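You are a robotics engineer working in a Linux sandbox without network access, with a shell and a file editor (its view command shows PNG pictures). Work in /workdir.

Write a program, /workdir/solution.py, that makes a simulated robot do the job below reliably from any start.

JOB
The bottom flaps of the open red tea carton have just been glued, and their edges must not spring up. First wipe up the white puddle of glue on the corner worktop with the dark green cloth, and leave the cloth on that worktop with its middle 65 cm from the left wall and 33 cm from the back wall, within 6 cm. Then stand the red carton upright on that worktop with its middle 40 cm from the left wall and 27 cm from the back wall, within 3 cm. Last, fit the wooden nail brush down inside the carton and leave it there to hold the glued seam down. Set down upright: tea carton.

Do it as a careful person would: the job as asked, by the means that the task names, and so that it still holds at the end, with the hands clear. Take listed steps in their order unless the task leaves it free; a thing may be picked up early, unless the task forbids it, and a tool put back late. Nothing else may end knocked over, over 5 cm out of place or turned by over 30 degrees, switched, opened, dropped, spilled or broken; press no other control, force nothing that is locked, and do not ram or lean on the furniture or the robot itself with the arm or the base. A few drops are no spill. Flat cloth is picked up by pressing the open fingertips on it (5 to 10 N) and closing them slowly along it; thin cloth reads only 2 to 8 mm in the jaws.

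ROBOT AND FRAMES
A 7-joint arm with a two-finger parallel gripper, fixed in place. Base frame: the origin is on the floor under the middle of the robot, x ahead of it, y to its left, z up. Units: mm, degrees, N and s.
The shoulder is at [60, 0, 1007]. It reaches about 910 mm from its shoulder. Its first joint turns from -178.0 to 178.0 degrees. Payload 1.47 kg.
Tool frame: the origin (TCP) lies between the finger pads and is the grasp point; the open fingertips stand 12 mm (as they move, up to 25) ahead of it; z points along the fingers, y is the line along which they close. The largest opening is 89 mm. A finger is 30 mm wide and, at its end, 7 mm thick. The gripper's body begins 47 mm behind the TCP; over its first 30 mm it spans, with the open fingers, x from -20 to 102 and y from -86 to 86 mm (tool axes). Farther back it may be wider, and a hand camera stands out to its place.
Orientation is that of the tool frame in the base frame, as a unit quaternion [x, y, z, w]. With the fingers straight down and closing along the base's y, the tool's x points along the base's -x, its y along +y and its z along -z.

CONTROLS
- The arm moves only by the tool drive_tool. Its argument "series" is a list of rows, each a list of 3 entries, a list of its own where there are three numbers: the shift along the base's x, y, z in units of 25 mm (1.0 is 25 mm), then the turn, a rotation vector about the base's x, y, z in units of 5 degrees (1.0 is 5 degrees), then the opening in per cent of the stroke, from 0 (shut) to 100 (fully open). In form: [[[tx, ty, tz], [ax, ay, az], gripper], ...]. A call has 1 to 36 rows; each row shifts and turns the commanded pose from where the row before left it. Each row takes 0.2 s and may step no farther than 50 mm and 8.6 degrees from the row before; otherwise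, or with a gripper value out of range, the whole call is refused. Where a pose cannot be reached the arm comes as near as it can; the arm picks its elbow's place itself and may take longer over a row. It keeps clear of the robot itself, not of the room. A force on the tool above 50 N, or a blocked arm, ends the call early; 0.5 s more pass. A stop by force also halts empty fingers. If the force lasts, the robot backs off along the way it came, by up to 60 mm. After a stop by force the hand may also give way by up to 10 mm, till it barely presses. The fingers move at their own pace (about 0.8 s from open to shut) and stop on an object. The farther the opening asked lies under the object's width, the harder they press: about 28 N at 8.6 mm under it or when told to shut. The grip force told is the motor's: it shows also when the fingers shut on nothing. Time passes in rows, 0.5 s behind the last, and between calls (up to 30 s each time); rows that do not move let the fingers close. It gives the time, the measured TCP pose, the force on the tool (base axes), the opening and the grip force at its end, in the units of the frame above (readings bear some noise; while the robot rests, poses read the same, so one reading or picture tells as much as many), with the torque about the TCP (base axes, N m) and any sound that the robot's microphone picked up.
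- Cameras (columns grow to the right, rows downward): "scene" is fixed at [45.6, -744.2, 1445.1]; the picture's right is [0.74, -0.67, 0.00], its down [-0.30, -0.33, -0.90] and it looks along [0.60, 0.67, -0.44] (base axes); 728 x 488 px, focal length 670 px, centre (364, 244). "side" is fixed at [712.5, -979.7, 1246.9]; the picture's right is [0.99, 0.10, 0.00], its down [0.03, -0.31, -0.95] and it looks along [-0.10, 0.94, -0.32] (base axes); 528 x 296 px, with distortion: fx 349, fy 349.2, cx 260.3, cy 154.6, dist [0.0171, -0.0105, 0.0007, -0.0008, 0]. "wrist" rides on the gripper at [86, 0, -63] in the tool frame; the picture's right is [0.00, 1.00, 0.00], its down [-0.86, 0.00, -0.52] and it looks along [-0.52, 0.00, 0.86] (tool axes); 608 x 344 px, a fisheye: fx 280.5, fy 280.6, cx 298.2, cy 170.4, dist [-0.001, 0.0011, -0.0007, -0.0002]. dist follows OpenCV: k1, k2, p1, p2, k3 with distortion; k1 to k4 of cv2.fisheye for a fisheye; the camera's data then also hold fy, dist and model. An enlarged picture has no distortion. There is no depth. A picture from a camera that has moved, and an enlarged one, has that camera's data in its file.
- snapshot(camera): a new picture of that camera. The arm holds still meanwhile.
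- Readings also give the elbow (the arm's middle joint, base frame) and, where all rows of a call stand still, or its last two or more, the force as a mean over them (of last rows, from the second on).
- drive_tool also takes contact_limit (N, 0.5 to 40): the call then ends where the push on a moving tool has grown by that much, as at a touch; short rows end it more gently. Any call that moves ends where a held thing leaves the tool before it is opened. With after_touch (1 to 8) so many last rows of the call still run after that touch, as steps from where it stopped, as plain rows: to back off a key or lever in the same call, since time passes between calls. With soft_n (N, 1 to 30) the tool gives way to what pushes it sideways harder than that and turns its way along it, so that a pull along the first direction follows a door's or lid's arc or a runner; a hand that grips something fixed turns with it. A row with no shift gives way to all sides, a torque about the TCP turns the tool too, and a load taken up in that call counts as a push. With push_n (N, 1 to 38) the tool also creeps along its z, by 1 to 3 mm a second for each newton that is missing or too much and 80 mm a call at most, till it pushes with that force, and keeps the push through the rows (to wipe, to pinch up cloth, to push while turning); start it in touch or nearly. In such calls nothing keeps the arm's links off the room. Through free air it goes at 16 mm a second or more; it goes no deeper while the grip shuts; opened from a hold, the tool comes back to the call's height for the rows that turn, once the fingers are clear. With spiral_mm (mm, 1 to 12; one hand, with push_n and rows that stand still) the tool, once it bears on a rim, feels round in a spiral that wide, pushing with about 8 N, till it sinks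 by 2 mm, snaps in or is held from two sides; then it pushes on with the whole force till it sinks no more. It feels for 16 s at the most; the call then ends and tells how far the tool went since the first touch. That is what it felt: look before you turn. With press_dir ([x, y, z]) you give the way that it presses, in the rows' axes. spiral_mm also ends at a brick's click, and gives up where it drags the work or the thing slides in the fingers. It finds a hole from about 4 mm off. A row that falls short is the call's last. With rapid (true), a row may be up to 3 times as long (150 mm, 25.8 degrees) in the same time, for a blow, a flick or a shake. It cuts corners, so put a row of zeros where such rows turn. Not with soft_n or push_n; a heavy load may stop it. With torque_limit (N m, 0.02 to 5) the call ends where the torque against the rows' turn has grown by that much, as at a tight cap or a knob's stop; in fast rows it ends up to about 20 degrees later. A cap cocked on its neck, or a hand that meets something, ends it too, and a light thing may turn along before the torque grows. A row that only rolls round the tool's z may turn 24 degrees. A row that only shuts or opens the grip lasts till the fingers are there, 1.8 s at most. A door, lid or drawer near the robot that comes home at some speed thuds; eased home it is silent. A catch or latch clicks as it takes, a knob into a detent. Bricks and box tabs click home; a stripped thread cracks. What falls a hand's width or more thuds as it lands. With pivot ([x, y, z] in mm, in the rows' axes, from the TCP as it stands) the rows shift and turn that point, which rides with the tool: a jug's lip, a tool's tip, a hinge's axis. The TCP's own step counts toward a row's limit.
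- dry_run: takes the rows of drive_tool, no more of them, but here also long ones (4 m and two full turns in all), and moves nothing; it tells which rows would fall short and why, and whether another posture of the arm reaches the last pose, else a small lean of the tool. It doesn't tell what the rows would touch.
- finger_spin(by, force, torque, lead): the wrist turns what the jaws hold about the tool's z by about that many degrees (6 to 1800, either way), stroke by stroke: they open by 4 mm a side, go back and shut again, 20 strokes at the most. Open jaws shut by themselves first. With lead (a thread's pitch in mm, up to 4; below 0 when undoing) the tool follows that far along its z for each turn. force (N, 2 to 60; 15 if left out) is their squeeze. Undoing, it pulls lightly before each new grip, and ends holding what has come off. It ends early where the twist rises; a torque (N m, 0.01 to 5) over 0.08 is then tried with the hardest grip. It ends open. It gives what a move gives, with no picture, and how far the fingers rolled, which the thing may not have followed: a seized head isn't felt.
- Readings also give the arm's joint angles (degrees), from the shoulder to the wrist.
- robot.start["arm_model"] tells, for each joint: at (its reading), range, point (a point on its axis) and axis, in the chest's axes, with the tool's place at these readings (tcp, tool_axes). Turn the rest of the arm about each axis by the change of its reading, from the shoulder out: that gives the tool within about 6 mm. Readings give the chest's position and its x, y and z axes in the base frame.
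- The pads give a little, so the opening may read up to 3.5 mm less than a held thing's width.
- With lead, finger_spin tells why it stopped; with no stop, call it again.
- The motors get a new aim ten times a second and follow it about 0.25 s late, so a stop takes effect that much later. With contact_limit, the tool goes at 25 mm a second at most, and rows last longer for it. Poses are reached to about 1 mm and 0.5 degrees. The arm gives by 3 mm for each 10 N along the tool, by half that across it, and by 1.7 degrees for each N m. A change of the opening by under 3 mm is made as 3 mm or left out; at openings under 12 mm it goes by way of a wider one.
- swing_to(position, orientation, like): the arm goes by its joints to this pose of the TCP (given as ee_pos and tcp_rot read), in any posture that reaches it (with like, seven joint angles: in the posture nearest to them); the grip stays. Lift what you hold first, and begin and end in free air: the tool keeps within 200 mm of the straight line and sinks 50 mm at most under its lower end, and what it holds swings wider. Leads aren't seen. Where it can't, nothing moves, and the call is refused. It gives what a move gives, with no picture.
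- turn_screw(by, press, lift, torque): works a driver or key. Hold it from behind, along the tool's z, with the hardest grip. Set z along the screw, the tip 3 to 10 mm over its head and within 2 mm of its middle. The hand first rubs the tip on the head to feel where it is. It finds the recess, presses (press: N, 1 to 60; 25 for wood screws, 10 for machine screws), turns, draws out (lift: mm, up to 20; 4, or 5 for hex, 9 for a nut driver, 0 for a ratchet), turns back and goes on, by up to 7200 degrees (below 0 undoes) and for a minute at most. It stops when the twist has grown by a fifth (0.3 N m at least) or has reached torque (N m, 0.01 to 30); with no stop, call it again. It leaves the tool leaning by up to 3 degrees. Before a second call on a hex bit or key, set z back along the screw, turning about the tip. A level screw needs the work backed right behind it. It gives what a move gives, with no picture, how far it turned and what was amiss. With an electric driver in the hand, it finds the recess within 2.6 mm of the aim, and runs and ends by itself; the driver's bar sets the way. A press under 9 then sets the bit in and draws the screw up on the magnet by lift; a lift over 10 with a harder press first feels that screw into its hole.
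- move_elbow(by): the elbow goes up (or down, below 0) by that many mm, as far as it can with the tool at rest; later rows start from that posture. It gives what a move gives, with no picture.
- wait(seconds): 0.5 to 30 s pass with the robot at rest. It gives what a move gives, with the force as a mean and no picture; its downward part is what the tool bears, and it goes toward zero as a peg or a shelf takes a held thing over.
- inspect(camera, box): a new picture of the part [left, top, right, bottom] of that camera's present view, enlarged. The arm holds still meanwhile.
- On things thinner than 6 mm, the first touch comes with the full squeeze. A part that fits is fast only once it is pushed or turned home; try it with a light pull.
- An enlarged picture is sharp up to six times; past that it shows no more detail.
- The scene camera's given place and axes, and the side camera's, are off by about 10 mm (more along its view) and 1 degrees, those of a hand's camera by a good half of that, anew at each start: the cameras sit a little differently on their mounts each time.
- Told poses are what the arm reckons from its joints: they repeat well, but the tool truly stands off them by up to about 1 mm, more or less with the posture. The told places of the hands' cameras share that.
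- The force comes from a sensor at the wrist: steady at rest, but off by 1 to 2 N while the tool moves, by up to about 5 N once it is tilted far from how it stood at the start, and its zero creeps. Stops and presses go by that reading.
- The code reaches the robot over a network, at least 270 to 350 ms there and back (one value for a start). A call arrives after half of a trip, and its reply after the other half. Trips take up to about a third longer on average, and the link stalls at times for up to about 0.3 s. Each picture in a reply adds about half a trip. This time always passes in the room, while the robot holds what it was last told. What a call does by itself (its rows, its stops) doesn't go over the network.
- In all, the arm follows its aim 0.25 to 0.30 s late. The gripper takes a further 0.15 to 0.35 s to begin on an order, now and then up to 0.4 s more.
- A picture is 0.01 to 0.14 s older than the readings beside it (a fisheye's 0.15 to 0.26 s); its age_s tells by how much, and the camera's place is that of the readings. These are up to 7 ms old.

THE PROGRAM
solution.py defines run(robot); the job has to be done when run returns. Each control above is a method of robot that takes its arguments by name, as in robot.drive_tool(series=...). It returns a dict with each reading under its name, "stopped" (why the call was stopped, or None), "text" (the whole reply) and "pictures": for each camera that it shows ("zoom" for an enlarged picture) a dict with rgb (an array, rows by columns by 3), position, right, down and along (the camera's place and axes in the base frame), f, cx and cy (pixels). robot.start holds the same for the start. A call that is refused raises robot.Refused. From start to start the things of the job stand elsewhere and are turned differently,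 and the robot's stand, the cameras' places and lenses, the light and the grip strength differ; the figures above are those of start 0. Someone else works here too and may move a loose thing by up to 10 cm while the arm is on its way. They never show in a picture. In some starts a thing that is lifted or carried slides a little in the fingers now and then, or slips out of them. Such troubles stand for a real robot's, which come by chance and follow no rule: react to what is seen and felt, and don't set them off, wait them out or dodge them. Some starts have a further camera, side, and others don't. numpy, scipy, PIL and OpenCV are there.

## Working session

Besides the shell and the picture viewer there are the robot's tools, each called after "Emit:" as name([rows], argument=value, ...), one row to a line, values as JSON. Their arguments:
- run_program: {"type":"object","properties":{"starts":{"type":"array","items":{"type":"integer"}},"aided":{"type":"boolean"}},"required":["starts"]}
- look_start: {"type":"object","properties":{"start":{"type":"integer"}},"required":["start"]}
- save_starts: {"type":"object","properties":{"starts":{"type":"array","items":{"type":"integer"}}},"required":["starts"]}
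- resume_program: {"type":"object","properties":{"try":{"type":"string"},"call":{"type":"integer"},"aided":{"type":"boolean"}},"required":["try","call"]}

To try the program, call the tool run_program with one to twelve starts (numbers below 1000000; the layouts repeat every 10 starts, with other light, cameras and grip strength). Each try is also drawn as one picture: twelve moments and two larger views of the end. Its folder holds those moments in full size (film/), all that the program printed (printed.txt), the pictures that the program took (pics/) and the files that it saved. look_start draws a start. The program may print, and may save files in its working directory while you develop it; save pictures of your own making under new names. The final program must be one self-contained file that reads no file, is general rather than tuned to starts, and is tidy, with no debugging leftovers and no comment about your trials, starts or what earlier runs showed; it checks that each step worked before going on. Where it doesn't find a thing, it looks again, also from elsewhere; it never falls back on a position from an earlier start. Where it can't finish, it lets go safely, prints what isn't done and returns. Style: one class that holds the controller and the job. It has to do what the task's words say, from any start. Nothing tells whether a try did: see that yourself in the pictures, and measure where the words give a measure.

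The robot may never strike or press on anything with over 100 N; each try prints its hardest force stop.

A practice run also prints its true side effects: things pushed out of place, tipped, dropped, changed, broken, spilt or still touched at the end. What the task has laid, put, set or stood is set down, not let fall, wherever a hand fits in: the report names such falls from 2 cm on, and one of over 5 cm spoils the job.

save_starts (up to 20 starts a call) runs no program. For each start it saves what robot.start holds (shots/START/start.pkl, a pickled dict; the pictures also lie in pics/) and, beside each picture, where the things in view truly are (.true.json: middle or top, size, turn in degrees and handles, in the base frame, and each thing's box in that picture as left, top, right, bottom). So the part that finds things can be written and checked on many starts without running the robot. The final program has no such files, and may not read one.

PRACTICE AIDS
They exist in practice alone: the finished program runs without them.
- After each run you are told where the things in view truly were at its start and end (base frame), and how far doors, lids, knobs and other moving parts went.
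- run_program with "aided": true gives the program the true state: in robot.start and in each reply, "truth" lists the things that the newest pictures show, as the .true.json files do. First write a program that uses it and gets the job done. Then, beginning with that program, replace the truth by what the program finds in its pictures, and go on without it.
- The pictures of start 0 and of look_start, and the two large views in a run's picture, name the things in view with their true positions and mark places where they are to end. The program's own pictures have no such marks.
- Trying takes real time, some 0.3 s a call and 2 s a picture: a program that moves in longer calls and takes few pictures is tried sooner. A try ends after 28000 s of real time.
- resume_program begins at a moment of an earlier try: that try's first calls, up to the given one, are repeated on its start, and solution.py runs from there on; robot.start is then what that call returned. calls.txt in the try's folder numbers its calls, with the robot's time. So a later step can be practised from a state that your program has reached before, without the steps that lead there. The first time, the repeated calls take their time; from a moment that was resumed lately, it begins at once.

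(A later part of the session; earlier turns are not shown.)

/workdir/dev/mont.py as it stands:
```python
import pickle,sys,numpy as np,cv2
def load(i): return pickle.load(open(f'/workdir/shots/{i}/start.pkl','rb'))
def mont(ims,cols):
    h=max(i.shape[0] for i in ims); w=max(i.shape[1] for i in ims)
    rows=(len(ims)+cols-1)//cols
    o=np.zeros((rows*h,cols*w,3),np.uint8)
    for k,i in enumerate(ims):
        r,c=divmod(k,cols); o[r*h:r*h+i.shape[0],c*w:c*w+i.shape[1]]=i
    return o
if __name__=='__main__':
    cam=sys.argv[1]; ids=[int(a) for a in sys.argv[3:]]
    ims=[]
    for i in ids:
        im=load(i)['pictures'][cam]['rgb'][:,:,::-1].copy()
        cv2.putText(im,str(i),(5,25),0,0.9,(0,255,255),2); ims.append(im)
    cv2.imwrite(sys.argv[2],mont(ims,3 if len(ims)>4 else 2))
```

```bash
cd /workdir && cat src/50_things.py src/60_grip.py
```

```text
    # ------------------------------------------------------------------ finding the loose things

    @staticmethod
    def ramp(values, low, high):
        return np.clip((values - low) / (high - low), 0, 1)

    def tint(self, log):
        """How yellow-brown log colours are, much the same in light and in shade."""
        return log[..., 0] - log[..., 2] + 0.12 * log.mean(axis=-1)

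    def likeness(self, view, name):
        """For each pixel, from 0 to 1, how much it looks like the carton's red or the brush's wood."""
        log = cv2.GaussianBlur(view["log"], (0, 0), 0.7 if name == "carton" else 1.1)
        red, green, blue = np.moveaxis(np.exp(log), -1, 0)
        hue = (green - blue) / np.maximum(red - blue, 3)
        if name == "carton":
            image = self.ramp(1 - green / (red - 1), 0.26, 0.46) * self.ramp(hue, 0.25, 0.16)
            solid = cv2.morphologyEx(image, cv2.MORPH_OPEN, np.ones((3, 3)))
            printed = cv2.morphologyEx(solid, cv2.MORPH_CLOSE, cv2.getStructuringElement(cv2.MORPH_ELLIPSE, (17, 17)))
            image = np.maximum(image, printed * (red > 0.8 * cv2.blur(red, (15, 15))))
        else:
            worktop = self.sample(view, log, self.grid(np.array([420, -280, 0]), (400, 130), 8))
            glare = 1 + 8 * np.maximum(log.mean(axis=2) - 5, 0)
            above = (self.tint(log) - np.nanmedian(self.tint(worktop))) * glare
            image = self.ramp(above, 0.13, 0.29) * self.ramp(hue, 0.38, 0.48) * self.ramp(hue, 1.2, 1.0) * self.ramp(red / blue, 4, 3)
        return (image * view["free"]).astype(np.float32)

    @staticmethod
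    def surface(rings, pitch):
        """Points and area normals of the walls through some level rectangles (half length, half width, height)."""
        corners = np.array([(1, -1, 1), (1, 1, 1), (-1, 1, 1), (-1, -1, 1), (1, -1, 1)])
        points, normals = [], []
        for low, high in zip(rings, rings[1:]):
            for (a, b), (d, c) in zip(zip(corners * low, corners[1:] * low), zip(corners * high, corners[1:] * high)):
                counts = [max(1, round(np.linalg.norm(side) / pitch)) for side in (b - a, d - a)]
                for s, t in itertools.product(*((np.arange(count) + 0.5) / count for count in counts)):
                    points.append((1 - t) * (a + s * (b - a)) + t * (d + s * (c - d)))
                    normals.append(np.cross((1 - t) * (b - a) + t * (c - d), (1 - s) * (d - a) + s * (c - b)) / np.prod(counts))
        return np.array(points), np.array(normals)

    def skin(self, name):
        """The part of a thing's surface that has its colour, about the thing's middle."""
        if name not in self.skins:
            points, normals = self.surface(RINGS[name], SIZES[name][0] / 39)
            label = (name == "carton") & (np.abs(normals[:, 0]) > np.abs(normals[:, 1])) & (points[:, 2] < 8)
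            self.skins[name] = points[~label], normals[~label]
        return self.skins[name]

    def layers(self, view, name, blur):
        """A picture's free pixels and its likeness to a thing, blurred."""
        if (name, blur) not in view:
            view[name, blur] = cv2.GaussianBlur(np.dstack([view["free"], self.likeness(view, name)]), (0, 0), blur)
        return view[name, blur]

    def cover(self, view, name, placing, blur=0.6, every=1):
        """How many pixels a thing's colour would fill: in all, in free sight, and where the picture has that colour."""
        points, normals = (part[::every] for part in self.skin(name))
        points = placing[0] + points @ placing[1].T
        sight = self.camera(view)[0] - points
        sizes = np.einsum("ij,ij->i", normals @ placing[1].T, sight) / np.linalg.norm(sight, axis=1) ** 3
        sizes, points = every * view["f"] ** 2 * sizes[sizes > 0], points[sizes > 0]
        if not len(points):
            return np.array([1.0, 0.0, 0.0])
        pixels = self.project(view, points)[None].astype(np.float32)
        return np.r_[sizes.sum(), sizes @ cv2.remap(self.layers(view, name, blur), pixels, None, cv2.INTER_LINEAR)[0]]

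    def settle(self, view, name, place, start, rough=False):
        """Tunes the numbers of a placing, place(numbers) -> (middle, rotation), to a picture; gives score and numbers."""
        blur, every, step = (2.5, 3, 14.0) if rough else (0.6, 1, 3.0)

        def cost(numbers):
            whole, free, coloured = self.cover(view, name, place(numbers), blur, every)
            return 0.45 * free + 0.1 * (whole - free) - coloured

        simplex = np.vstack([start, start + step * np.eye(len(start))])
        fit = minimize(cost, start, method="Nelder-Mead", bounds=np.c_[start - 100, start + 100],
                       options={"initial_simplex": simplex, "xatol": step / 10, "fatol": np.inf})
        return -fit.fun, fit.x

    def patches(self, view, name):
        """Middles and pixel counts of the largest patches over the worktop that have a thing's colour."""
        mask = (self.layers(view, name, 0.6)[..., 1] > 0.5).astype(np.uint8)
        _, labels, stats, centres = cv2.connectedComponentsWithStats(mask)
        found = []
        for index in 1 + np.argsort(-stats[1:, cv2.CC_STAT_AREA])[:8]:
            middle = self.on_level(view, centres[index], 0.6 * SIZES[name][2])
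            if stats[index, cv2.CC_STAT_AREA] < 60 or not (0 < middle[0] < 860 and -470 < middle[1] < -40):
                continue
            patch = labels == index
            around = ndimage.binary_dilation(patch, iterations=7) & ~ndimage.binary_dilation(patch, iterations=3)
            stain = np.median(view["log"][patch, 0]) < np.percentile(view["log"][around, 0], 35) + 0.15
            if name == "carton" or not stain:
                found.append((middle, stats[index, cv2.CC_STAT_AREA]))
        return found[:3]

    def locate(self, view, name):
        """(quality from 0 to 1, middle, rotation) of the carton or the brush as a picture shows it, or None."""
        def resting(roll):
            height = SIZES[name][2 if roll % 180 == 0 else 1] / 2
            return lambda x: (np.array([x[0], x[1], height]), self.turn(x[2] * UP) @ self.turn((roll, 0, 0)))

        best = None
        for middle, area in self.patches(view, name):
            if name == "carton":
                middle = middle + 28 * self.heading(self.azimuth(middle - self.camera(view)[0]))
            starts = [np.r_[middle[:2], yaw] for yaw in (0, 45, 90, 135)]
            if name in self.things:
                starts.append(np.r_[self.things[name][0][:2], self.azimuth(self.things[name][1][:, 0])])
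            _, start = max((self.settle(view, name, resting(0), start, rough=True) for start in starts), key=lambda fit: fit[0])
            for roll in (0, 90, -90, 180) if name in self.fallen and name == "brush" else (0,):
                place = resting(roll)
                numbers = self.settle(view, name, place, self.settle(view, name, place, start, rough=True)[1])[1]
                whole, free, coloured = self.cover(view, name, place(numbers))
                quality = coloured / max(free + max(area - coloured, 0), 1) * min(1, 0.15 + free / whole) - 0.03 * (roll != 0)
                if best is None or quality > best[0]:
                    best = (quality, *place(numbers))
        return best

    def locate_cloth(self, view):
        """(quality from 0 to 1, middle, rotation, size) of the cloth as a picture shows it, or None."""
        outline = self.green_patch(view)
        if outline is None:
            return None
        points = np.c_[outline, np.full(len(outline), 15)][None]
        hidden = np.isnan(self.sample(dict(view, free=cv2.erode(view["free"], np.ones((7, 7)), borderValue=0)), view["free"], points))
        _, size, yaw = cv2.minAreaRect(outline)
        return 1 - 2 * hidden.mean(), self.middle_of(outline) + 18 * UP, self.turn(yaw * UP), np.r_[np.multiply(size, 0.9), 36]

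    def note(self, name, views, least, beyond=0.0):
        """Notes where a thing lies from the picture that shows it best; tells whether one shows it well enough.

        A place that is known already is kept unless the new one lies more than beyond from it.
        """
        fits = [self.locate_cloth(view) if name == "cloth" else self.locate(view, name) for view in views if view]
        fit = max(filter(None, fits), key=lambda fit: fit[0], default=None)
        if fit is None or fit[0] < least:
            return False
        if name not in self.things or np.linalg.norm(fit[1] - self.things[name][0]) >= beyond:
            self.things[name] = fit[1:] if name == "cloth" else (*fit[1:], SIZES[name])
        return True

    def note_things(self, views):
        for name in ("cloth", "carton", "brush"):
            self.note(name, views, 0.45)

    def close_views(self, name):
        """(yaw, lean, distance) of the hand for a good look at a thing, the best first."""
        if name != "carton":
            return [(yaw, lean, 225) for lean in (30, 40, 20) for yaw in (90, 120, 60, 150)]
        square = self.azimuth(self.things[name][1][:, 1]) % 180
        return [(square + more, lean, 235) for lean in (52, 45) for more in (0, 15, -15, 30, -30, 50, -50)]

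    def find(self, name):
        """Looks closely at a thing where it was last seen, then all over the worktop; gives its middle."""
        self.set_opening(STROKE)
        overviews = [(250, -250), (550, -300), (130, -220), (400, -200), (720, -280)]
        for _ in range(8):
            if name in self.things:
                expected = self.things[name][0]
                view = self.look_at(expected, self.close_views(name))
                for other in set(self.things) - {name}:
                    self.note(other, [view], 0.75, beyond=25)
                if self.note(name, [view], 0.55):
                    if np.linalg.norm(self.things[name][0] - expected) < 45:
                        return self.things[name][0]
                    continue
            while overviews and not self.note(name, [self.overview(overviews.pop(0))], 0.45):
                pass
        raise RuntimeError(f"the {name} is not to be found")

    def overview(self, spot):
        return self.look_at(np.r_[spot, 0], [(yaw, lean, 310) for lean in (48, 38) for yaw in (90, 115, 65)])

    def without(self, view, names):
        """A copy of a picture in which the pixels that should show some things count as hidden."""
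        free = view["free"].copy()
        for middle, rotation, size in (self.things[name] for name in names):
            corners = np.array(list(itertools.product(np.linspace(-0.5, 0.5, 5), repeat=3))) * (size + 14)
            outline = self.project(view, middle + corners @ rotation.T)
            cv2.fillConvexPoly(free, cv2.convexHull(outline.astype(np.int32)), 0)
        return {**{key: value for key, value in view.items() if isinstance(key, str)}, "free": free}

    def is_still_there(self, name):
        """Takes a last look from just over a thing; if it has left its place, finds the new one."""
        view, before = self.look(), self.things[name][0]
        if name == "carton":
            # From above it shows too little red to be measured, but red beside it gives a move away.
            strays = self.patches(self.without(view, [name]), name)
            if not any(area > 400 and middle[1] < -135 for middle, area in strays):
                return True
        elif self.note(name, [view], 0.4 if name == "cloth" else 0.7):
            return np.linalg.norm(self.things[name][0] - before) < (20 if name == "cloth" else 4)
        self.find(name)
        return False

    # ------------------------------------------------------------------ taking and leaving things

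    @staticmethod
    def raised(pose, by):
        return pose[0] + by * UP, pose[1]

    @staticmethod
    def backed(pose, by):
        return pose[0] - by * pose[1][:, 2], pose[1]

    @staticmethod
    def relative(pose, placing):
        """A thing's placing as seen from the tool at a pose."""
        return (placing[0] - pose[0]) @ pose[1], pose[1].T @ placing[1]

    @staticmethod
    def pose_for(placing, in_hand):
        """The tool's pose that brings a held thing to a placing."""
        rotation = placing[1] @ in_hand[1].T
        return placing[0] - rotation @ in_hand[0], rotation

    @staticmethod
    def load(name, in_hand):
        """Balls that stand for a held thing. A rigid one's have radii below 0: it needs less room than the arm."""
        if name == "cloth":
            return np.array([(x, 0, 12, 28) for x in (-30, 0, 30)], float)
        points = np.array(list(itertools.product(np.linspace(-0.5, 0.5, 7), (-0.5, 0, 0.5), (-0.5, 0.5))))
        return np.c_[in_hand[0] + (points * SIZES[name]) @ in_hand[1].T, np.full(len(points), -6)]

    def holds(self):
        """Whether the opening still fits the thing that was taken."""
        low, high = GRIP_WIDTHS[self.held]
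        return low < self.state["grip_width"] < high

    def choose(self, name, plans):
        """The plan for moving a thing that leaves the most room at the least cost; None if none can be done.

        A plan is a dict. "ready" and "grip" are the poses before and at the grasp, "in_hand" is the thing's placing
        in the tool's frame, "over" the pose to which it is carried at one of some "heights", "down" the poses that
        lower it "onto" something, and "cost" how much clearance (mm) a better plan is worth.
        """
        opening, home = OPENINGS[name], self.posture(self.hub)

        def standing_room(plan):
            load = self.load(name, plan["in_hand"])
            checks = [(plan["ready"], (), (), 8), (plan["grip"], (), (name,), 0), (plan["over"], load, (name,), 0)]
            postures = [self.posture(check[0]) for check in checks]
            if any(joints is None for joints in postures):
                return -np.inf
            return min(AMPLE, *(self.clearance(joints, opening, load, touch) + bonus
                                for joints, (_, load, touch, bonus) in zip(postures, checks)))

        def moving_room(plan):
            load = self.load(name, plan["in_hand"])
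            joints = self.best_route(home, plan["ready"], opening)[1]
            taking, joints = self.rehearse(joints, [plan["grip"], self.raised(plan["grip"], LIFTS[name])], opening, (), (name,))
            carrying, joints, _ = self.best_route(joints, plan["over"], opening / 2, load, (name,), plan["heights"])
            leaving, joints = self.rehearse(joints, plan["down"], opening / 2, load, (name, "worktop", plan["onto"]))
            return min(taking, carrying, leaving), self.awkwardness(joints)

        best, best_merit = None, -np.inf
        rated = [(room - plan["cost"], room, plan) for plan in plans for room in [standing_room(plan)] if room >= TIGHT]
        for hope, room, plan in sorted(rated, key=lambda item: -item[0])[:24]:
            if hope <= best_merit + 1:
                break
            moving, awkwardness = moving_room(plan)
            merit = min(room, moving) - plan["cost"] - awkwardness
            if moving >= TIGHT and merit > best_merit:
                best, best_merit = plan, merit
        return best

    def approach(self, name, plans):
        """Brings the open hand just before a thing, following it if it has moved; gives the plan, or None.

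        plans(middle, rotation) gives the ways to take the thing and move it.
        """
        last = None
        for _ in range(5):
            place = self.things[name][0]
            confirmed = last is not None and np.linalg.norm(place - last) < 4
            plan, last = self.choose(name, plans(*self.things[name][:2])), place
            if plan is None:
                return None
            self.set_opening(OPENINGS[name])
            if not self.go(plan["ready"], then=([plan["grip"]], (name,))):
                self.withdraw()
                self.find(name)
            elif confirmed or self.is_still_there(name):
                return plan
        raise RuntimeError(f"the hand does not get to the {name}")

    def take(self, name, plan):
        """Grips the carton or the brush that the hand stands before and lifts it; tells whether it is in the hand."""
        if not self.follow([plan["grip"]], stride=3, contact_limit=3):
            self.withdraw()
            return False
        self.set_opening(SQUEEZES[name], steps=6)
        return self.lift(name, plan["in_hand"])

    def lift(self, name, in_hand):
        """Lifts what the fingers have shut on; lets go again if that is not the thing."""
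        self.held, self.in_hand = name, in_hand
        if self.holds():
            self.follow([self.raised(self.pose, LIFTS[name])], stride=6)
        if not self.holds():
            self.let_go()
            return False
        del self.things[name]
        return True

    def carry(self, goal, heights):
        """Carries the held thing to a pose; tells whether it is there. If not, the hand ends empty."""
        load = self.load(self.held, self.in_hand)
        for _ in range(4):
            least, _, poses = self.best_route(self.joints, goal, self.state["grip_width"], load, (), heights, search=True)
            if least < 0:
                break
            arrived = self.follow(poses, stride=18, swivel=5)
            if not self.holds():
                break
            if arrived:
                return True
        self.put_down()
        return False

    def lower(self, poses, stride):
        """Lowers the held thing through some poses till it meets something, or leaves the fingers for good."""
        for pose in poses:
            for _ in range(3):
                arrived = self.follow([pose], stride=stride, swivel=2, contact_limit=3)
                if "left the tool" not in (self.state["stopped"] or "") or not self.holds():
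                    break
            if not arrived:
                return

    def load_height(self):
        """How far the held thing should be over the worktop."""
        position, rotation = self.pose
        balls = self.load(self.held, self.in_hand)
        return np.min((position + balls[:, :3] @ rotation.T)[:, 2] - np.maximum(balls[:, 3], 0))

    def put_down(self):
        """Lowers the held thing till it rests, lets go and draws back. Notes where it should now be."""
        name = self.held
        if self.holds():
            self.lower([self.raised(self.pose, -max(self.load_height(), 0) - 7)], 4 if name == "cloth" else 2)
        position, rotation = self.pose
        middle, yaw = position + rotation @ self.in_hand[0], self.azimuth(rotation @ self.in_hand[1][:, 0])
        self.things[name] = (np.r_[middle[:2], SIZES[name][2] / 2], self.turn(yaw * UP), SIZES[name])
        self.let_go()

    def let_go(self):
        if not self.holds():
            self.fallen.add(self.held)
        self.set_opening(RELEASES[self.held], steps=10 if self.held == "cloth" else 3)
        self.held = None
        self.withdraw()

    def withdraw(self):
        """Draws the hand back from the things, along its fingers or straight up, as far as there is room."""
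        touch = tuple(self.things)
        enough = min(TIGHT, self.clearance(self.joints, self.opening, (), touch) - 1)
        for by, move in itertools.product((65, 50, 35, 20), (self.backed, self.raised)):
            if self.rehearse(self.joints, [move(self.pose, by)], self.opening, (), touch)[0] >= enough:
                self.follow([move(self.pose, by)], stride=8)
                return
```

```bash
cd /workdir && cat src/70_cloth.py src/80_carton.py src/85_brush.py src/90_job.py dev/tail_common.py dev/tail_full.py dev/tr.sh; ls runs | tail -30
```

```text
    # ------------------------------------------------------------------ the glue and the cloth

    def cloth_plans(self, middle, _):
        spot, over = middle * (1, 1, 0), (CLOTH_GOAL + 75 * UP, self.hand(90))
        for yaw in range(-30, 211, 30):
            yield {"ready": (spot + 90 * UP, self.hand(yaw)), "grip": (spot + 28 * UP, self.hand(yaw)),
                   "in_hand": (np.zeros(3), np.eye(3)), "over": over, "heights": CLOTH_HEIGHTS,
                   "down": [], "onto": "worktop", "cost": abs(yaw - 90) / 30}

    def take_cloth(self):
        """Presses the open fingertips on the cloth and pinches it up; tells whether it hangs in the hand."""
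        self.find("cloth")
        plan = self.approach("cloth", self.cloth_plans)
        if plan is None:
            raise RuntimeError("the hand has no room to take the cloth")
        self.follow([self.raised(plan["grip"], 40)])
        self.follow([self.raised(plan["grip"], -12)], stride=3, contact_limit=5)
        for _ in range(3):
            width = self.state["grip_width"]
            if not self.drive(self.still([width] * 3 + list(np.arange(width - 3.4, 0, -3.4)) + [0] * 4), push_n=7):
                break
        return self.lift("cloth", plan["in_hand"])

    def wiping_lanes(self, glue):
        """Corners of a path that covers the glue to and fro, lengthwise, crosswise and lengthwise again."""
        low, high = glue.min(axis=0)[:2] - 8, glue.max(axis=0)[:2] + 8
        low[1] = max(low[1], 50 - WORKTOP_DEPTH)
        corners = []
        for along in (0, 1, 0):
            across = 1 - along
            lanes = np.linspace(low[across] + 8, high[across] - 8, int(np.ceil((high - low)[across] / 24)))
            ends = [low[along], high[along]]
            if corners:
                lanes = sorted(lanes, key=lambda lane: abs(lane - corners[-1][across]))
                ends.sort(key=lambda end: abs(end - corners[-1][along]))
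            for index, lane in enumerate(lanes):
                for end in ends[::-1] if index % 2 else ends:
                    corners.append(np.array([end, lane, 0] if along == 0 else [lane, end, 0]))
        return corners

    def wipe(self, glue):
        """Rubs the held cloth over the glue with a steady push; tells whether it did so to the end."""
        corners, load = self.wiping_lanes(glue), self.load("cloth", self.in_hand)

        def room(yaw):
            postures = [self.posture((corner + 35 * UP, self.hand(yaw))) for corner in corners]
            return min(-np.inf if joints is None else self.clearance(joints, 20, load, ("worktop",))
                       for joints in postures)

        rotation = self.hand(max((90, 60, 120, 30, 150, 0, 180), key=lambda yaw: min(room(yaw), AMPLE)))
        middle = np.mean(corners, axis=0)
        if not self.carry((middle + 75 * UP, rotation), CLOTH_HEIGHTS):
            return False
        self.lower([(middle + 20 * UP, rotation)], stride=3)
        path = [middle]
        for corner in corners + [middle]:
            path += list(np.linspace(path[-1], corner, int(np.linalg.norm(corner - path[-1]) / 16) + 2)[1:])
        stopped = not self.holds() or self.drive([(step, np.zeros(3), 0) for step in np.diff(path, axis=0)], push_n=6)
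        if self.holds():
            self.follow([(np.r_[self.pose[0][:2], 80], rotation)], stride=8)
        if not self.holds():
            self.put_down()
        return not stopped

    def glue_left(self, puddle):
        """Points round the puddle's place that are still pale in pictures from two sides, or None if it is clean."""
        middle = self.middle_of(puddle[:, :2])
        points = self.grid(middle, np.ptp(puddle[:, :2], axis=0) / 2 + 45, 1.5)
        pale = []
        for yaws in ((90, 70, 110), (160, 20, 140)):
            view = self.look_at(middle, [(yaw, lean, 210, -90) for yaw in yaws for lean in (25, 35, 15)])
            if view:
                log = self.sample(self.without(view, self.things), view["log"], points)
                shade = log[..., 2] - self.tint(log) * 2
                usual = cv2.medianBlur(np.nan_to_num(40 * shade + 50).clip(0, 255).astype(np.uint8), 61) / 40 - 1.25
                pale.append(np.minimum(shade - usual, 4 * (np.nanmedian(self.tint(log)) - self.tint(log))))
        if not pale:
            raise RuntimeError("the wiped place cannot be looked at")
        on_worktop = points[..., 1] > 12 - WORKTOP_DEPTH
        glue = ndimage.binary_opening((np.min(pale, axis=0) > 0.2) & on_worktop, np.ones((2, 2)))
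        return points[glue] if glue.sum() > 12 else None

    def lay_cloth(self):
        """Moves the cloth till it is seen to lie in its place."""
        for _ in range(ATTEMPTS):
            if self.held and self.carry((CLOTH_GOAL + 75 * UP, self.pose[1]), CLOTH_HEIGHTS):
                self.put_down()
            if np.linalg.norm((self.find("cloth") - CLOTH_GOAL)[:2]) < CLOTH_SLACK:
                return
            self.take_cloth()
        raise RuntimeError("the cloth does not get to its place")

    def wipe_up(self, puddle):
        """Wipes till no glue is seen and leaves the cloth in its place."""
        glue = puddle
        for _ in range(3):
            if not any((self.held or self.take_cloth()) and self.wipe(glue) for _ in range(ATTEMPTS)):
                raise RuntimeError("the cloth does not stay in the hand")
            self.lay_cloth()
            glue = self.glue_left(puddle)
            if glue is None:
                return
        print("Not sure: after three wipes the worktop still looks pale in places.")

    # ------------------------------------------------------------------ the carton

    def carton_plans(self, middle, rotation):
        """Ways to pinch an end wall of the carton and stand it in its place, best lengthwise along the back wall."""
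        yaw = self.azimuth(rotation[:, 0])
        nearest = round(yaw / 180) * 180
        for lean, final_yaw, end, side in itertools.product((24, 33, 14, 42), {nearest, yaw}, (1, -1), (1, -1)):
            outwards, across = end * rotation[:, 0], side * rotation[:, 1]
            tool = self.hand(self.azimuth(across), lean, self.azimuth(-across))
            grip = (middle + 64 * outwards - 2 * across + (32.7 + 0.1 * lean) * UP,
                    self.turn(WALL_SLOPE * np.cross(outwards, UP)) @ tool)
            in_hand = self.relative(grip, (middle, rotation))
            down = self.pose_for((CARTON_GOAL + middle[2] * UP, self.turn(final_yaw * UP)), in_hand)
            yield {"ready": self.backed(grip, 52), "grip": grip, "in_hand": in_hand,
                   "over": self.raised(down, LIFTS["carton"]), "heights": (0, grip[0][2] + 46),
                   "down": [down], "onto": "worktop", "cost": abs(lean - 25) / 6 + abs(final_yaw - nearest) / 8}

    def stand_carton(self):
        """Moves the carton till it is seen to stand in its place."""
        for _ in range(ATTEMPTS + 1):
            if np.linalg.norm((self.find("carton") - CARTON_GOAL)[:2]) < CARTON_SLACK:
                return
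            plan = self.approach("carton", self.carton_plans)
            if plan is None:
                if "brush" not in self.things:
                    raise RuntimeError("the hand has no room to move the carton")
                self.lay_brush_aside()
            elif self.take("carton", plan) and self.carry(plan["over"], plan["heights"]):
                self.put_down()
        raise RuntimeError("the carton does not get to its place")

    # ------------------------------------------------------------------ the brush

    def entry(self, in_hand, outwards):
        """The tool's poses that swing the brush's free end down into the carton; its held end points outwards.

        At the first the brush hangs level over the mouth. At the others it is as low as the fingers, which are too
        wide for the mouth, let it go.
        """
        middle, _, (_, _, rim) = self.things["carton"]
        level = np.column_stack([outwards, np.cross(UP, outwards), UP])
        poses = []
        for tilt, reach, height, gap in ((0, 47, rim + 9, 0), (10, 47, 0, 8), (30, 40, 0, 6), (BRUSH_TILT, 37, 4, 2)):
            rotation = self.turn(tilt * np.cross(outwards, UP)) @ level
            corner = middle * (1, 1, 0) - reach * outwards + height * UP
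            position, tool = self.pose_for((corner + rotation @ (SIZES["brush"] * (0.5, 0, 0.5)), rotation), in_hand)
            tips = min((position + tool @ (x, 0, self.tip_length(36)))[2] for x in (-15, 15))
            poses.append((position + max(rim + gap - tips, 0) * UP, tool))
        return poses

    def brush_grips(self, middle, rotation, along=34):
        """Beginnings of plans that grip the brush some way from its middle; its x then points to the held end.

        Fingers that come a little from the side roll the brush square to themselves as they shut.
        """
        height = 10 if rotation[2, 2] > 0.5 else 7
        for lean, roll, end, side in itertools.product((15, 25, 5, 35, -8), (0, 15, -15), (1, -1), (1, -1)):
            outwards = end * rotation[:, 0]
            tool = self.hand(self.azimuth(side * outwards), lean, self.azimuth(outwards))
            pads = middle + along * outwards + (height + abs(roll * lean) / 150) * UP
            square, grip = (self.backed((pads, self.turn(by * outwards) @ tool), self.tip_length(36) - 8) for by in (0, roll))
            yield {"ready": self.backed(grip, 45), "grip": grip, "cost": abs(lean - 15) / 5 + abs(roll) * 0.7,
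                   "in_hand": self.relative(square, (middle, self.turn(self.azimuth(outwards) * UP)))}

    def brush_plans(self, middle, rotation):
        for plan, way in itertools.product(self.brush_grips(middle, rotation), (1, -1)):
            poses = self.entry(plan["in_hand"], way * self.things["carton"][1][:, 0])
            yield dict(plan, over=poses[0], heights=(0, poses[0][0][2]), down=poses[1:], onto="carton")

    def aside_plans(self, middle, rotation):
        spots = np.array([(225, -365, 17), (220, -200, 17), (590, -170, 17)])
        spots = spots[np.linalg.norm(spots - middle, axis=1) > 40]
        for along, spot, yaw in itertools.product((10, 34), spots, (-90, 0, 90, 180)):
            for plan in self.brush_grips(middle, rotation, along):
                down = self.pose_for((spot, self.turn(yaw * UP)), plan["in_hand"])
                yield dict(plan, over=self.raised(down, LIFTS["brush"]), heights=(0, 90, 135), down=[down], onto="worktop")

    def lay_brush_aside(self):
        """Moves the brush to an open part of the worktop, where it is not in the way and is easy to take."""
        self.find("brush")
        plan = self.approach("brush", self.aside_plans)
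        if plan is None:
            raise RuntimeError("the hand has no room to take the brush")
        if self.take("brush", plan) and self.carry(plan["over"], plan["heights"]):
            self.put_down()

    def insert_brush(self, plan):
        """Lowers the brush from over the mouth into the carton and lets it go; takes it back if it sticks."""
        self.lower(plan["down"], stride=3)
        if not self.holds() or self.load_height() < 30:
            self.let_go()
            return
        self.follow([plan["over"]], stride=6, swivel=3)
        if self.carry(self.raised(plan["grip"], LIFTS["brush"]), plan["heights"]):
            self.put_down()

    def feel_into_carton(self):
        """Presses the shut fingers lightly down into the carton; gives the height where they meet something, or 0."""
        middle, rotation = self.things["carton"][:2]
        across = self.azimuth(rotation[:, 1]) % 180
        self.set_opening(14)
        for lean, yaw in itertools.product((0, 10), (across, across + 180)):
            tool = self.hand(yaw, lean)
            high, low = (self.backed((middle * (1, 1, 0) + height * UP, tool), self.tip_length(14)) for height in (118, 20))
            if self.go(high, then=([low], ("carton",))):
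                free = self.follow([low], stride=3, contact_limit=4)
                height = (self.pose[0] + self.tip_length(14) * tool[:, 2])[2]
                self.follow([high], stride=8)
                return 0 if free else height
        raise RuntimeError("the hand has no room to feel into the carton")

    def fit_brush(self):
        """Takes the brush by one end and lowers it into the carton, till it is felt to lie flat in there."""
        for _ in range(ATTEMPTS):
            self.find("brush")
            plan = self.approach("brush", self.brush_plans)
            if plan is None:
                self.lay_brush_aside()
            elif self.take("brush", plan):
                if self.carry(plan["over"], plan["heights"]):
                    self.insert_brush(plan)
                expected = self.things.pop("brush", None)
                self.stand_carton()
                height = self.feel_into_carton()
                if BRUSH_SEAT[0] < height < BRUSH_SEAT[1]:
                    return
                if height:
                    raise RuntimeError("the brush sits askew in the carton")
                if expected:
                    self.things["brush"] = expected
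        raise RuntimeError("the brush does not get into the carton")

    # ------------------------------------------------------------------ the job

    def check_places(self):
        """Looks once more at the cloth and the carton, and puts back what has left its place."""
        self.lay_cloth()
        self.stand_carton()

    def work(self):
        steps = [("wiping up the glue and leaving the cloth in its place", lambda: self.wipe_up(self.survey())),
                 ("standing the carton in its place", self.stand_carton),
                 ("fitting the brush into the carton", self.fit_brush),
                 ("the last check of the cloth's and the carton's place", self.check_places)]
        try:
            while steps:
                steps[0][1]()
                del steps[0]
        except (RuntimeError, self.robot.Refused) as trouble:
            print(f"Stopped: {trouble}. Not done: {'; '.join(name for name, _ in steps)}.")
        try:
            if self.held:
                self.put_down()
            if self.furniture and not self.go_home():
                print("The arm finds no free way back and stays where it is.")
        except self.robot.Refused as trouble:
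            print(f"The arm stays where it is: {trouble}.")
        if not steps:
            print("The job is done.")


def run(robot):
    GlueJob(robot).work()

# ---- development harness
import pickle, traceback, time
TRACE = open('trace.txt', 'w')
def log(*a, **k): print(*a, file=TRACE, flush=True)
class Spy:
    def __init__(s, robot):
        s.r = robot; s.start = robot.start; s.Refused = robot.Refused; s.T = {}; s.log = []; s.n = 0; s.job = None; s.note(robot.start)
    def note(s, rep):
        t = rep.get('truth')
        if t:
            if isinstance(t, dict): t = t.get('things', t)
            for k in t: s.T[k['name']] = k
        return rep
    def __getattr__(s, name):
        def call(**kw):
            rep = s.note(getattr(s.r, name)(**kw)); s.n += 1
            if 'ee_pos' in rep and s.job is not None:
                j = s.job; old = j.state; j.state = rep; p, R = j.pose; y, t = j.yaw_and_tilt(R); j.state = old
                opts = {k: v for k, v in kw.items() if k not in ('series', 'position', 'orientation', 'like')}
                log('  #%d %s%s %s t%.0f p%s yaw%.0f tilt%s J%s F%s w%.1f %s' % (s.n, name[:5], len(kw.get('series', '')), opts or '', rep['t'], p.round().astype(int).tolist(), y, t[:2].round().astype(int).tolist(), np.round(rep['joint angles']).astype(int).tolist(), rep['force'], rep['grip_width'], (rep['stopped'] or '')[:90]), flush=True)
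            return rep
        return call
class Dev(GlueJob):
    tag = ''
    def look(s, camera='wrist'):
        v = super().look(camera); spy = s.robot
        spy.log.append(dict(tag=s.tag, n=spy.n, cam=camera, pic={k: x for k, x in v.items() if k not in ('log', 'free', 'on_hand')}, state={k: x for k, x in s.state.items() if k not in ('pictures', 'truth')}, T=dict(spy.T), axes=s.axes, origin=s.origin, err=s.camera_error.copy(), things=dict(s.things)))
        log('  #%d look %d %s' % (spy.n, len(spy.log) - 1, s.tag))
        return v
    def true(s, name):
        t = s.robot.T[name]; return s.to_room(t['centre']), t.get('yaw', 0) - s.azimuth(s.axes[:, 0])
    def dump(s):
        st = {k: v for k, v in s.robot.start.items() if k != 'truth'}
        pickle.dump(dict(start=st, log=s.robot.log), open('log.pkl', 'wb'))
NAMES = {'carton': 'tea box', 'brush': 'nail brush', 'cloth': 'dark green cloth'}
def fmt(x):
    if isinstance(x, np.ndarray): return str(np.round(x, 1).tolist()) if x.size < 7 else 'arr%d' % len(x)
    if isinstance(x, dict): return 'view' if 'rgb' in x else '{' + ', '.join('%s:%s' % (k, fmt(v)) for k, v in x.items() if k in ('grip',)) + '}'
    if isinstance(x, (tuple, list)): return '(' + ', '.join(fmt(v) for v in x[:5]) + ')' if len(x) < 8 else 'list%d' % len(x)
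    return '%.2f' % x if isinstance(x, float) else str(x)
def traced(name):
    def f(s, *a, **k):
        old = s.tag; s.tag = name + (':' + a[0] if a and isinstance(a[0], str) else ''); t = time.time()
        if name == 'insert_brush':
            s.look()
            if NAMES['brush'] in s.robot.T: log('< in hand %s true %s' % (fmt(s.in_hand[0]), fmt((s.true(NAMES['brush'])[0] - s.pose[0]) @ s.pose[1])))
        try: r = getattr(GlueJob, name)(s, *a, **k)
        finally: tag = s.tag; s.tag = old
        extra = ''
        if name == 'locate': tag += ':' + a[1]; extra = r and 'yaw %.1f up %.1f' % (s.azimuth(r[2][:, 0]), r[2][2, 2])
        if name == 'find' and NAMES[a[0]] in s.robot.T: extra = 'yaw %.1f TRUE %s' % (s.azimuth(s.things[a[0]][1][:, 0]), fmt(s.true(NAMES[a[0]])))
        if name == 'choose' and r: extra = 'cost %.0f' % r['cost']
        if name == 'survey': extra = 'origin %s yaw %.2f cam %s' % (fmt(s.origin), s.azimuth(s.axes[:, 0]), fmt(s.camera_error))
        log('<', tag, fmt(r), extra); return r
    return f
for n in ('survey find choose is_still_there lift carry put_down wipe take_cloth glue_left take insert_brush feel_into_carton go_home lay_brush_aside').split():
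    if hasattr(GlueJob, n): setattr(Dev, n, traced(n))
class Faulty(Dev):
    fault = None
    def drop(s):
        o = s.opening; s.drive(s.still([s.state['grip_width'] + 14] * 4 + [o] * 4)); s.fault = None; log('< DROPPED')
    def wiping_lanes(s, glue):
        c = super().wiping_lanes(glue)
        if s.fault and s.fault[0] == 'partial': n = s.fault[1]; s.fault = None; return c[:n]
        return c
    def drive(s, rows, **o):
        if s.fault and s.fault[0] == 'wipe' and len(rows) > 40 and 'push_n' in o:
            super().drive(rows[:12], **o); s.fault = None; super().drive([(np.array([0, 0, 8.]), np.zeros(3), 60)] * 5 + s.still([0] * 6)); log('< DROPPED'); return 'left the tool'
        return super().drive(rows, **o)
    def follow(s, poses, stride=30., swivel=7.5, **o):
        if s.fault and s.fault[0] == s.held and stride == 18:
            path = [s.pose]
            for p in poses: path += s.between(path[-1], p, 5, 2)
            k = next(i for i, p in enumerate(path) if np.linalg.norm((p[0] - poses[-1][0])[:2]) <= s.fault[1])
            super().follow(path[4:k:4] + [path[k]], stride, swivel); s.drop(); return False
        return super().follow(poses, stride, swivel, **o)
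FAULTS = {}
def run(robot):
    spy = Spy(robot); j = Faulty(spy); spy.job = j
    if FAULTS:
        c = np.array(spy.T['tea box']['centre'][:2]); j.fault = min(FAULTS.items(), key=lambda f: np.linalg.norm(c - f[0]))[1]; log('< fault', j.fault)
    try: j.work()
    except Exception: print(traceback.format_exc()[-900:])
    j.dump()
#!/bin/bash
# compact trace: only results and stops
for r in "$@"; do echo "== $r"; grep -E '^<|stopped|blocked|short' /workdir/runs/$r/trace.txt | grep -vE 'survey|take_cloth True|lift:.* True|carry True|is_still_there:.* True|go_home True|put_down|changed by as much|take:.* True' | sed -E 's/, arr3//g; s/stopped in row/row/; s/\.0([],])/\1/g' | cut -c1-${W:-150}; cat /workdir/runs/$r/printed.txt; done
014_start1
014_start2
014_start3
014_start6
014_start9
015_start1
015_start3
015_start4
015_start5
015_start6
015_start7
015_start8
016_start20
016_start21
016_start22
016_start23
016_start24
016_start25
016_start26
016_start27
016_start28
016_start29
017_start0
017_start1
017_start2
017_start4
017_start5
017_start7
017_start8
017_start9
```

```bash
cd /workdir && W=140 dev/tr.sh 017_start0 017_start9 017_start4
```

```text
== 017_start0
< fault ('partial', 2)
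< find:cloth [279.3, -355.5, 18] yaw 14.0 TRUE ([279.8, -354.8, 12.7], 89.91)
< choose:cloth {grip:([279.3, -355.5, 28])} cost 0
< wipe True 
< find:cloth [655.2, -329, 18] yaw 15.7 TRUE ([656.8, -329.4, 19.7], 89.91)
< glue_left arr71 
< find:cloth [655, -328.9, 18] yaw 15.8 TRUE ([656.8, -329.4, 19.7], 89.91)
< choose:cloth {grip:([655, -328.9, 28])} cost 0
< wipe True 
< find:cloth [644.2, -328.3, 18] yaw 10.1 TRUE ([645.8, -330.4, 22.7], 89.91)
< glue_left arr203 
< find:cloth [644.3, -328.2, 18] yaw 10.2 TRUE ([645.8, -330.4, 22.7], 89.91)
< choose:cloth {grip:([644.3, -328.2, 28])} cost 0
< wipe True 
< find:cloth [652.1, -329.2, 18] yaw 89.2 TRUE ([652.8, -331.4, 22.7], 89.91)
< glue_left None 
< find:carton [217.4, -170.1, 39] yaw 0.1 TRUE ([217.1, -171.7, 38.7], -0.09)
< choose:carton {grip:([281.4, -172, 74.1])} cost 0
< find:carton [403.5, -266.9, 39] yaw 2.3 TRUE ([402.9, -268, 38.7], 1.91)
< find:brush [99.1, -324.1, 17] yaw 111.1 TRUE ([96.9, -323.5, 16.7], 110.91)
< choose:brush {grip:([112.9, -359.9, 43.4])} cost 0
  #118 drive33  t325 p[269, -315, 92] yaw183 tilt[-1, 15] J[-21, 17, 32, 104, 7, 60, -87] F[0.2, -0.6, -0.3] w21.5 row 20: the held thing le
< carry False 
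< find:carton [404.1, -267.3, 39] yaw 2.1 TRUE ([402.9, -268, 38.7], 1.91)
< feel_into_carton 0 
< find:brush [216.2, -317.1, 17] yaw 177.6 TRUE ([214.9, -315.7, 16.7], 177.91)
< choose:brush {grip:([177.8, -315.5, 43.4])} cost 0
< is_still_there:brush False 
< choose:brush {grip:([193.5, -315.4, 40.4])} cost 0
  #142 drive23  t397 p[192, -266, 125] yaw6 tilt[-1, 14] J[6, 26, 11, 83, 10, 68, 96] F[0.5, -0.3, 0.4] w22.0 row 6: the held thing left the
< carry False 
< find:carton [404.5, -267.2, 39] yaw 1.9 TRUE ([402.9, -268, 38.7], 1.91)
< feel_into_carton 0 
< find:brush [169.3, -287.6, 17] yaw 169.6 TRUE ([167.9, -287.6, 16.7], -10.09)
< choose:brush {grip:([207.1, -294.5, 43.4])} cost 0
< in hand [30.3, -0, 35.4] true [30.5, -0.2, 35]
< insert_brush None 
< find:carton [404, -267.4, 39] yaw 2.1 TRUE ([402.9, -268, 38.7], 1.91)
< feel_into_carton 36.05 
< find:cloth [652, -329.3, 18] yaw 89.0 TRUE ([652.8, -331.4, 22.7], 89.91)
< find:carton [404.1, -267.3, 39] yaw 2.2 TRUE ([402.9, -268, 38.7], 1.91)
The job is done.
== 017_start9
< fault ('partial', 4)
< find:cloth [282.1, -354.1, 18] yaw 14.2 TRUE ([284.7, -354.5, 13.7], 89.92)
< choose:cloth {grip:([282.1, -354.1, 28])} cost 0
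  #27 drive26 {'push_n': 7} t68 p[281, -353, 39] yaw90 tilt[0, 0] J[7, -2, 16, 133, 1, 48, 22] F[-1.1, -0.9, 3.3] w31.0 row 16: the held thi
< wipe True 
< find:cloth [647.2, -330.3, 18] yaw 14.6 TRUE ([650.7, -331, 18.7], 89.92)
< glue_left arr193 
< find:cloth [647, -330.1, 18] yaw 14.8 TRUE ([650.7, -331, 18.7], 89.92)
< choose:cloth {grip:([647, -330.1, 28])} cost 0
< wipe True 
< find:cloth [650, -332, 18] yaw 18.5 TRUE ([653.7, -333.1, 17.7], 89.92)
< glue_left None 
< find:carton [210.2, -191.1, 39] yaw 0.2 TRUE ([211.9, -193.4, 39.7], -0.08)
< choose:carton {grip:([274.2, -192.8, 74.1])} cost 0
< find:carton [399, -271.3, 39] yaw 0.4 TRUE ([398.8, -273.7, 39.7], -0.08)
< find:brush [77.9, -324.5, 17] yaw -156.0 TRUE ([78.7, -325.3, 17.7], 203.92)
< choose:brush {grip:([113, -308.9, 43.4])} cost 0
< in hand [30.3, 0, 35.4] true [30.7, -0.5, 35.2]
< insert_brush None 
< find:carton [399, -271.4, 39] yaw 0.5 TRUE ([398.8, -273.7, 39.7], -0.08)
< feel_into_carton 39.59 
< find:cloth [650.2, -332, 18] yaw 18.1 TRUE ([653.7, -333.1, 17.7], 89.92)
< find:carton [398.7, -271.8, 39] yaw 0.8 TRUE ([398.8, -273.7, 39.7], -0.08)
The job is done.
== 017_start4
< fault ('brush', 100)
< find:cloth [281.1, -355.4, 18] yaw 14.5 TRUE ([282.5, -354.1, 14], 45.25)
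< choose:cloth {grip:([281.1, -355.4, 28])} cost 0
< wipe True 
< find:cloth [649.3, -327.3, 18] yaw 0.6 TRUE ([652.2, -329.2, 21], 45.25)
< glue_left None 
< find:carton [78.2, -275.4, 39] yaw 0.5 TRUE ([77.1, -277.3, 40], 0.25)
< choose:carton {grip:([142.2, -276.9, 74.1])} cost 0
< find:carton [399.6, -270.5, 39] yaw 1.0 TRUE ([399.5, -271.6, 40], 0.25)
< find:brush [109.3, -382.1, 17] yaw -143.8 TRUE ([108.7, -381.8, 18], 35.25)
< choose:brush {grip:([140.3, -359.4, 43.4])} cost 0
< DROPPED
< carry False 
< find:carton [400, -270.5, 39] yaw 0.7 TRUE ([399.5, -271.6, 40], 0.25)
< feel_into_carton 0 
< find:brush [286.1, -240.4, 18] yaw 100.3 TRUE ([284.1, -238.9, 19], 98.25)
< choose:brush {grip:([279.7, -205.4, 41.9])} cost 2
< is_still_there:brush False 
< choose:brush {grip:([265.4, -219, 41.9])} cost 2
< is_still_there:brush False 
< choose:brush {grip:([282.9, -207.4, 41.9])} cost 2
< is_still_there:brush False 
< choose:brush {grip:([284.2, -212.7, 41.9])} cost 2
< is_still_there:brush False 
< choose:brush {grip:([283.3, -207.3, 41.9])} cost 2
< is_still_there:brush False 
Stopped: the hand does not get to the brush. Not done: fitting the brush into the carton; the last check of the cloth's and the carton's place.
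```

```bash
cd /workdir && ls runs/017_start0 && grep -n "look.*glue_left" runs/017_start0/trace.txt runs/017_start9/trace.txt; cat dev/sl.py; cat dev/off.py
```

```text
calls.txt
film
film.png
log.pkl
pics
printed.txt
solution.py
trace.txt
runs/017_start0/trace.txt:53:  #41 look 12 glue_left
runs/017_start0/trace.txt:55:  #43 look 13 glue_left
runs/017_start0/trace.txt:89:  #66 look 17 glue_left
runs/017_start0/trace.txt:91:  #68 look 18 glue_left
runs/017_start0/trace.txt:125:  #91 look 22 glue_left
runs/017_start0/trace.txt:127:  #93 look 23 glue_left
runs/017_start9/trace.txt:54:  #42 look 12 glue_left
runs/017_start9/trace.txt:56:  #44 look 13 glue_left
runs/017_start9/trace.txt:90:  #67 look 17 glue_left
runs/017_start9/trace.txt:92:  #69 look 18 glue_left
import pickle,sys,cv2,numpy as np
sys.path.insert(0,'/workdir/dev')
from mont import mont
# sl.py cols scale run:idx,idx ...
ims=[]; k=float(sys.argv[2])
for a in sys.argv[3:]:
    run,_,ids=a.partition(':'); L=pickle.load(open(f'/workdir/runs/{run}/log.pkl','rb'))['log']
    for i,l in enumerate(L):
        if not ids or str(i) in ids.split(',') or l['tag'] in ids.split(','):
            im=(255*(l['pic']['rgb'][:,:,::-1]/255.)**0.7).astype(np.uint8); kk=k*608/im.shape[1]; im=cv2.resize(im,None,fx=kk,fy=kk,interpolation=cv2.INTER_AREA); cv2.putText(im,f"{run[-7:]} {i} {l['tag']}",(5,14),0,0.45,(0,255,255),1); ims.append(im)
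cv2.imwrite('/workdir/view/a.png',mont(ims,int(sys.argv[1])))
import sys,glob,pickle,numpy as np,cv2,types
sys.path.insert(0,'/workdir/dev')
from room import truth
from mont import mont,load
src=''.join(open(f).read() for f in sorted(glob.glob('/workdir/src/*.py')))
M=types.ModuleType('M'); exec(compile(src,'prog','exec'),M.__dict__); open('/tmp/prog.py','w').write(src)
UP=M.UP
def job(start):
    r=types.SimpleNamespace(start=start); return M.GlueJob(r)
def trueframe(j,T):
    w=T['corner worktop']; j.axes=j.turn(w['yaw']*UP); j.origin=np.array(w['top'])-j.axes@[430,-230,0]
    j.furniture={n:((np.add(a,b))/2,np.eye(3),np.subtract(b,a)*1.) for n,(a,b) in M.FURNITURE.items()}
def show(im): return (255*np.clip(np.nan_to_num(im)/255.,0,1)**0.7).astype(np.uint8)[:,:,::-1].copy()
def loadrun(run):
    D=pickle.load(open(f'/workdir/runs/{run}/log.pkl','rb')); j=job(D['start']); V=[]
    for l in D['log']:
        j.state=l['state']; v=j.prepare(l['pic'],l['cam']=='wrist'); v['tag']=l['tag']; v['T']=l['T']; v['l']=l; V.append(v)
    j.state=D['start']
    return j,V,D
RUNS=['011_start6','011_start9']+['012_start%d'%i for i in (0,1,2,3,4,5,7,8,11,13)]
def trueroom(j,T,p):
    w=T['corner worktop']; A=j.turn(w['yaw']*UP); O=np.array(w['top'])-A@[430,-230,0]
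    return (j.origin+j.axes@p-O)@A
def calibrated(run):
    j,V,D=loadrun(run); j.face_the_worktop()
    F=[j.prepare(D['start']['pictures']['wrist'])]+[v for v in V if v['tag']=='first' and v['on_hand']]
    p=j.calibrate(F,j.find_puddle(F)); C=[v for v in V if v['tag']=='cal']; p=j.calibrate(F+C,p)
    return j,V,F,C,p
def plot(panels,out='/workdir/view/a.png',W=1000,H=190):
    ims=[]
    for name,curves in panels.items():
        im=np.full((H,W,3),255,np.uint8); x0=min(c[0].min() for c in curves); x1=max(c[0].max() for c in curves)
        y0=min(np.nanmin(c[1]) for c in curves); y1=max(np.nanmax(c[1]) for c in curves)
        X=lambda x:(x-x0)/(x1-x0)*(W-1); Y=lambda y:(y1-y)/(y1-y0)*(H-16)+2
        st=20 if x1-x0<300 else 100
        for x in np.arange(np.ceil(x0/st)*st,x1,st): cv2.line(im,(int(X(x)),0),(int(X(x)),H),(220,220,220)); cv2.putText(im,'%d'%x,(int(X(x)),H-3),0,.4,(0,0,0))
        cv2.line(im,(0,int(Y(0))),(W,int(Y(0))),(150,150,150))
        for k,(x,y) in enumerate(curves):
            ok=np.isfinite(y); cv2.polylines(im,[np.c_[X(x[ok]),Y(y[ok])].astype(np.int32)],False,[int(c) for c in np.random.RandomState(k).randint(0,220,3)],1,cv2.LINE_AA)
        cv2.putText(im,'%s  %.2f..%.2f'%(name,y0,y1),(5,14),0,.5,(0,0,200)); ims.append(im)
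    cv2.imwrite(out,np.vstack(ims))
def full(run):
    j,V,F,C,p=calibrated(run); B=[v for v in V if v['tag']=='brush'][:1]; p=j.find_walls(F+C+B,p); return j,V,F,C,p
def tp(j,v,n):
    t=v['T'][{'carton':'tea box','brush':'nail brush'}[n]]; return j.to_room(t['centre']),t['yaw']-j.azimuth(j.axes[:,0])
```

```bash
cd /workdir && python dev/sl.py 2 1 017_start0:glue_left 017_start9:glue_left
```

```text
(no output)
```

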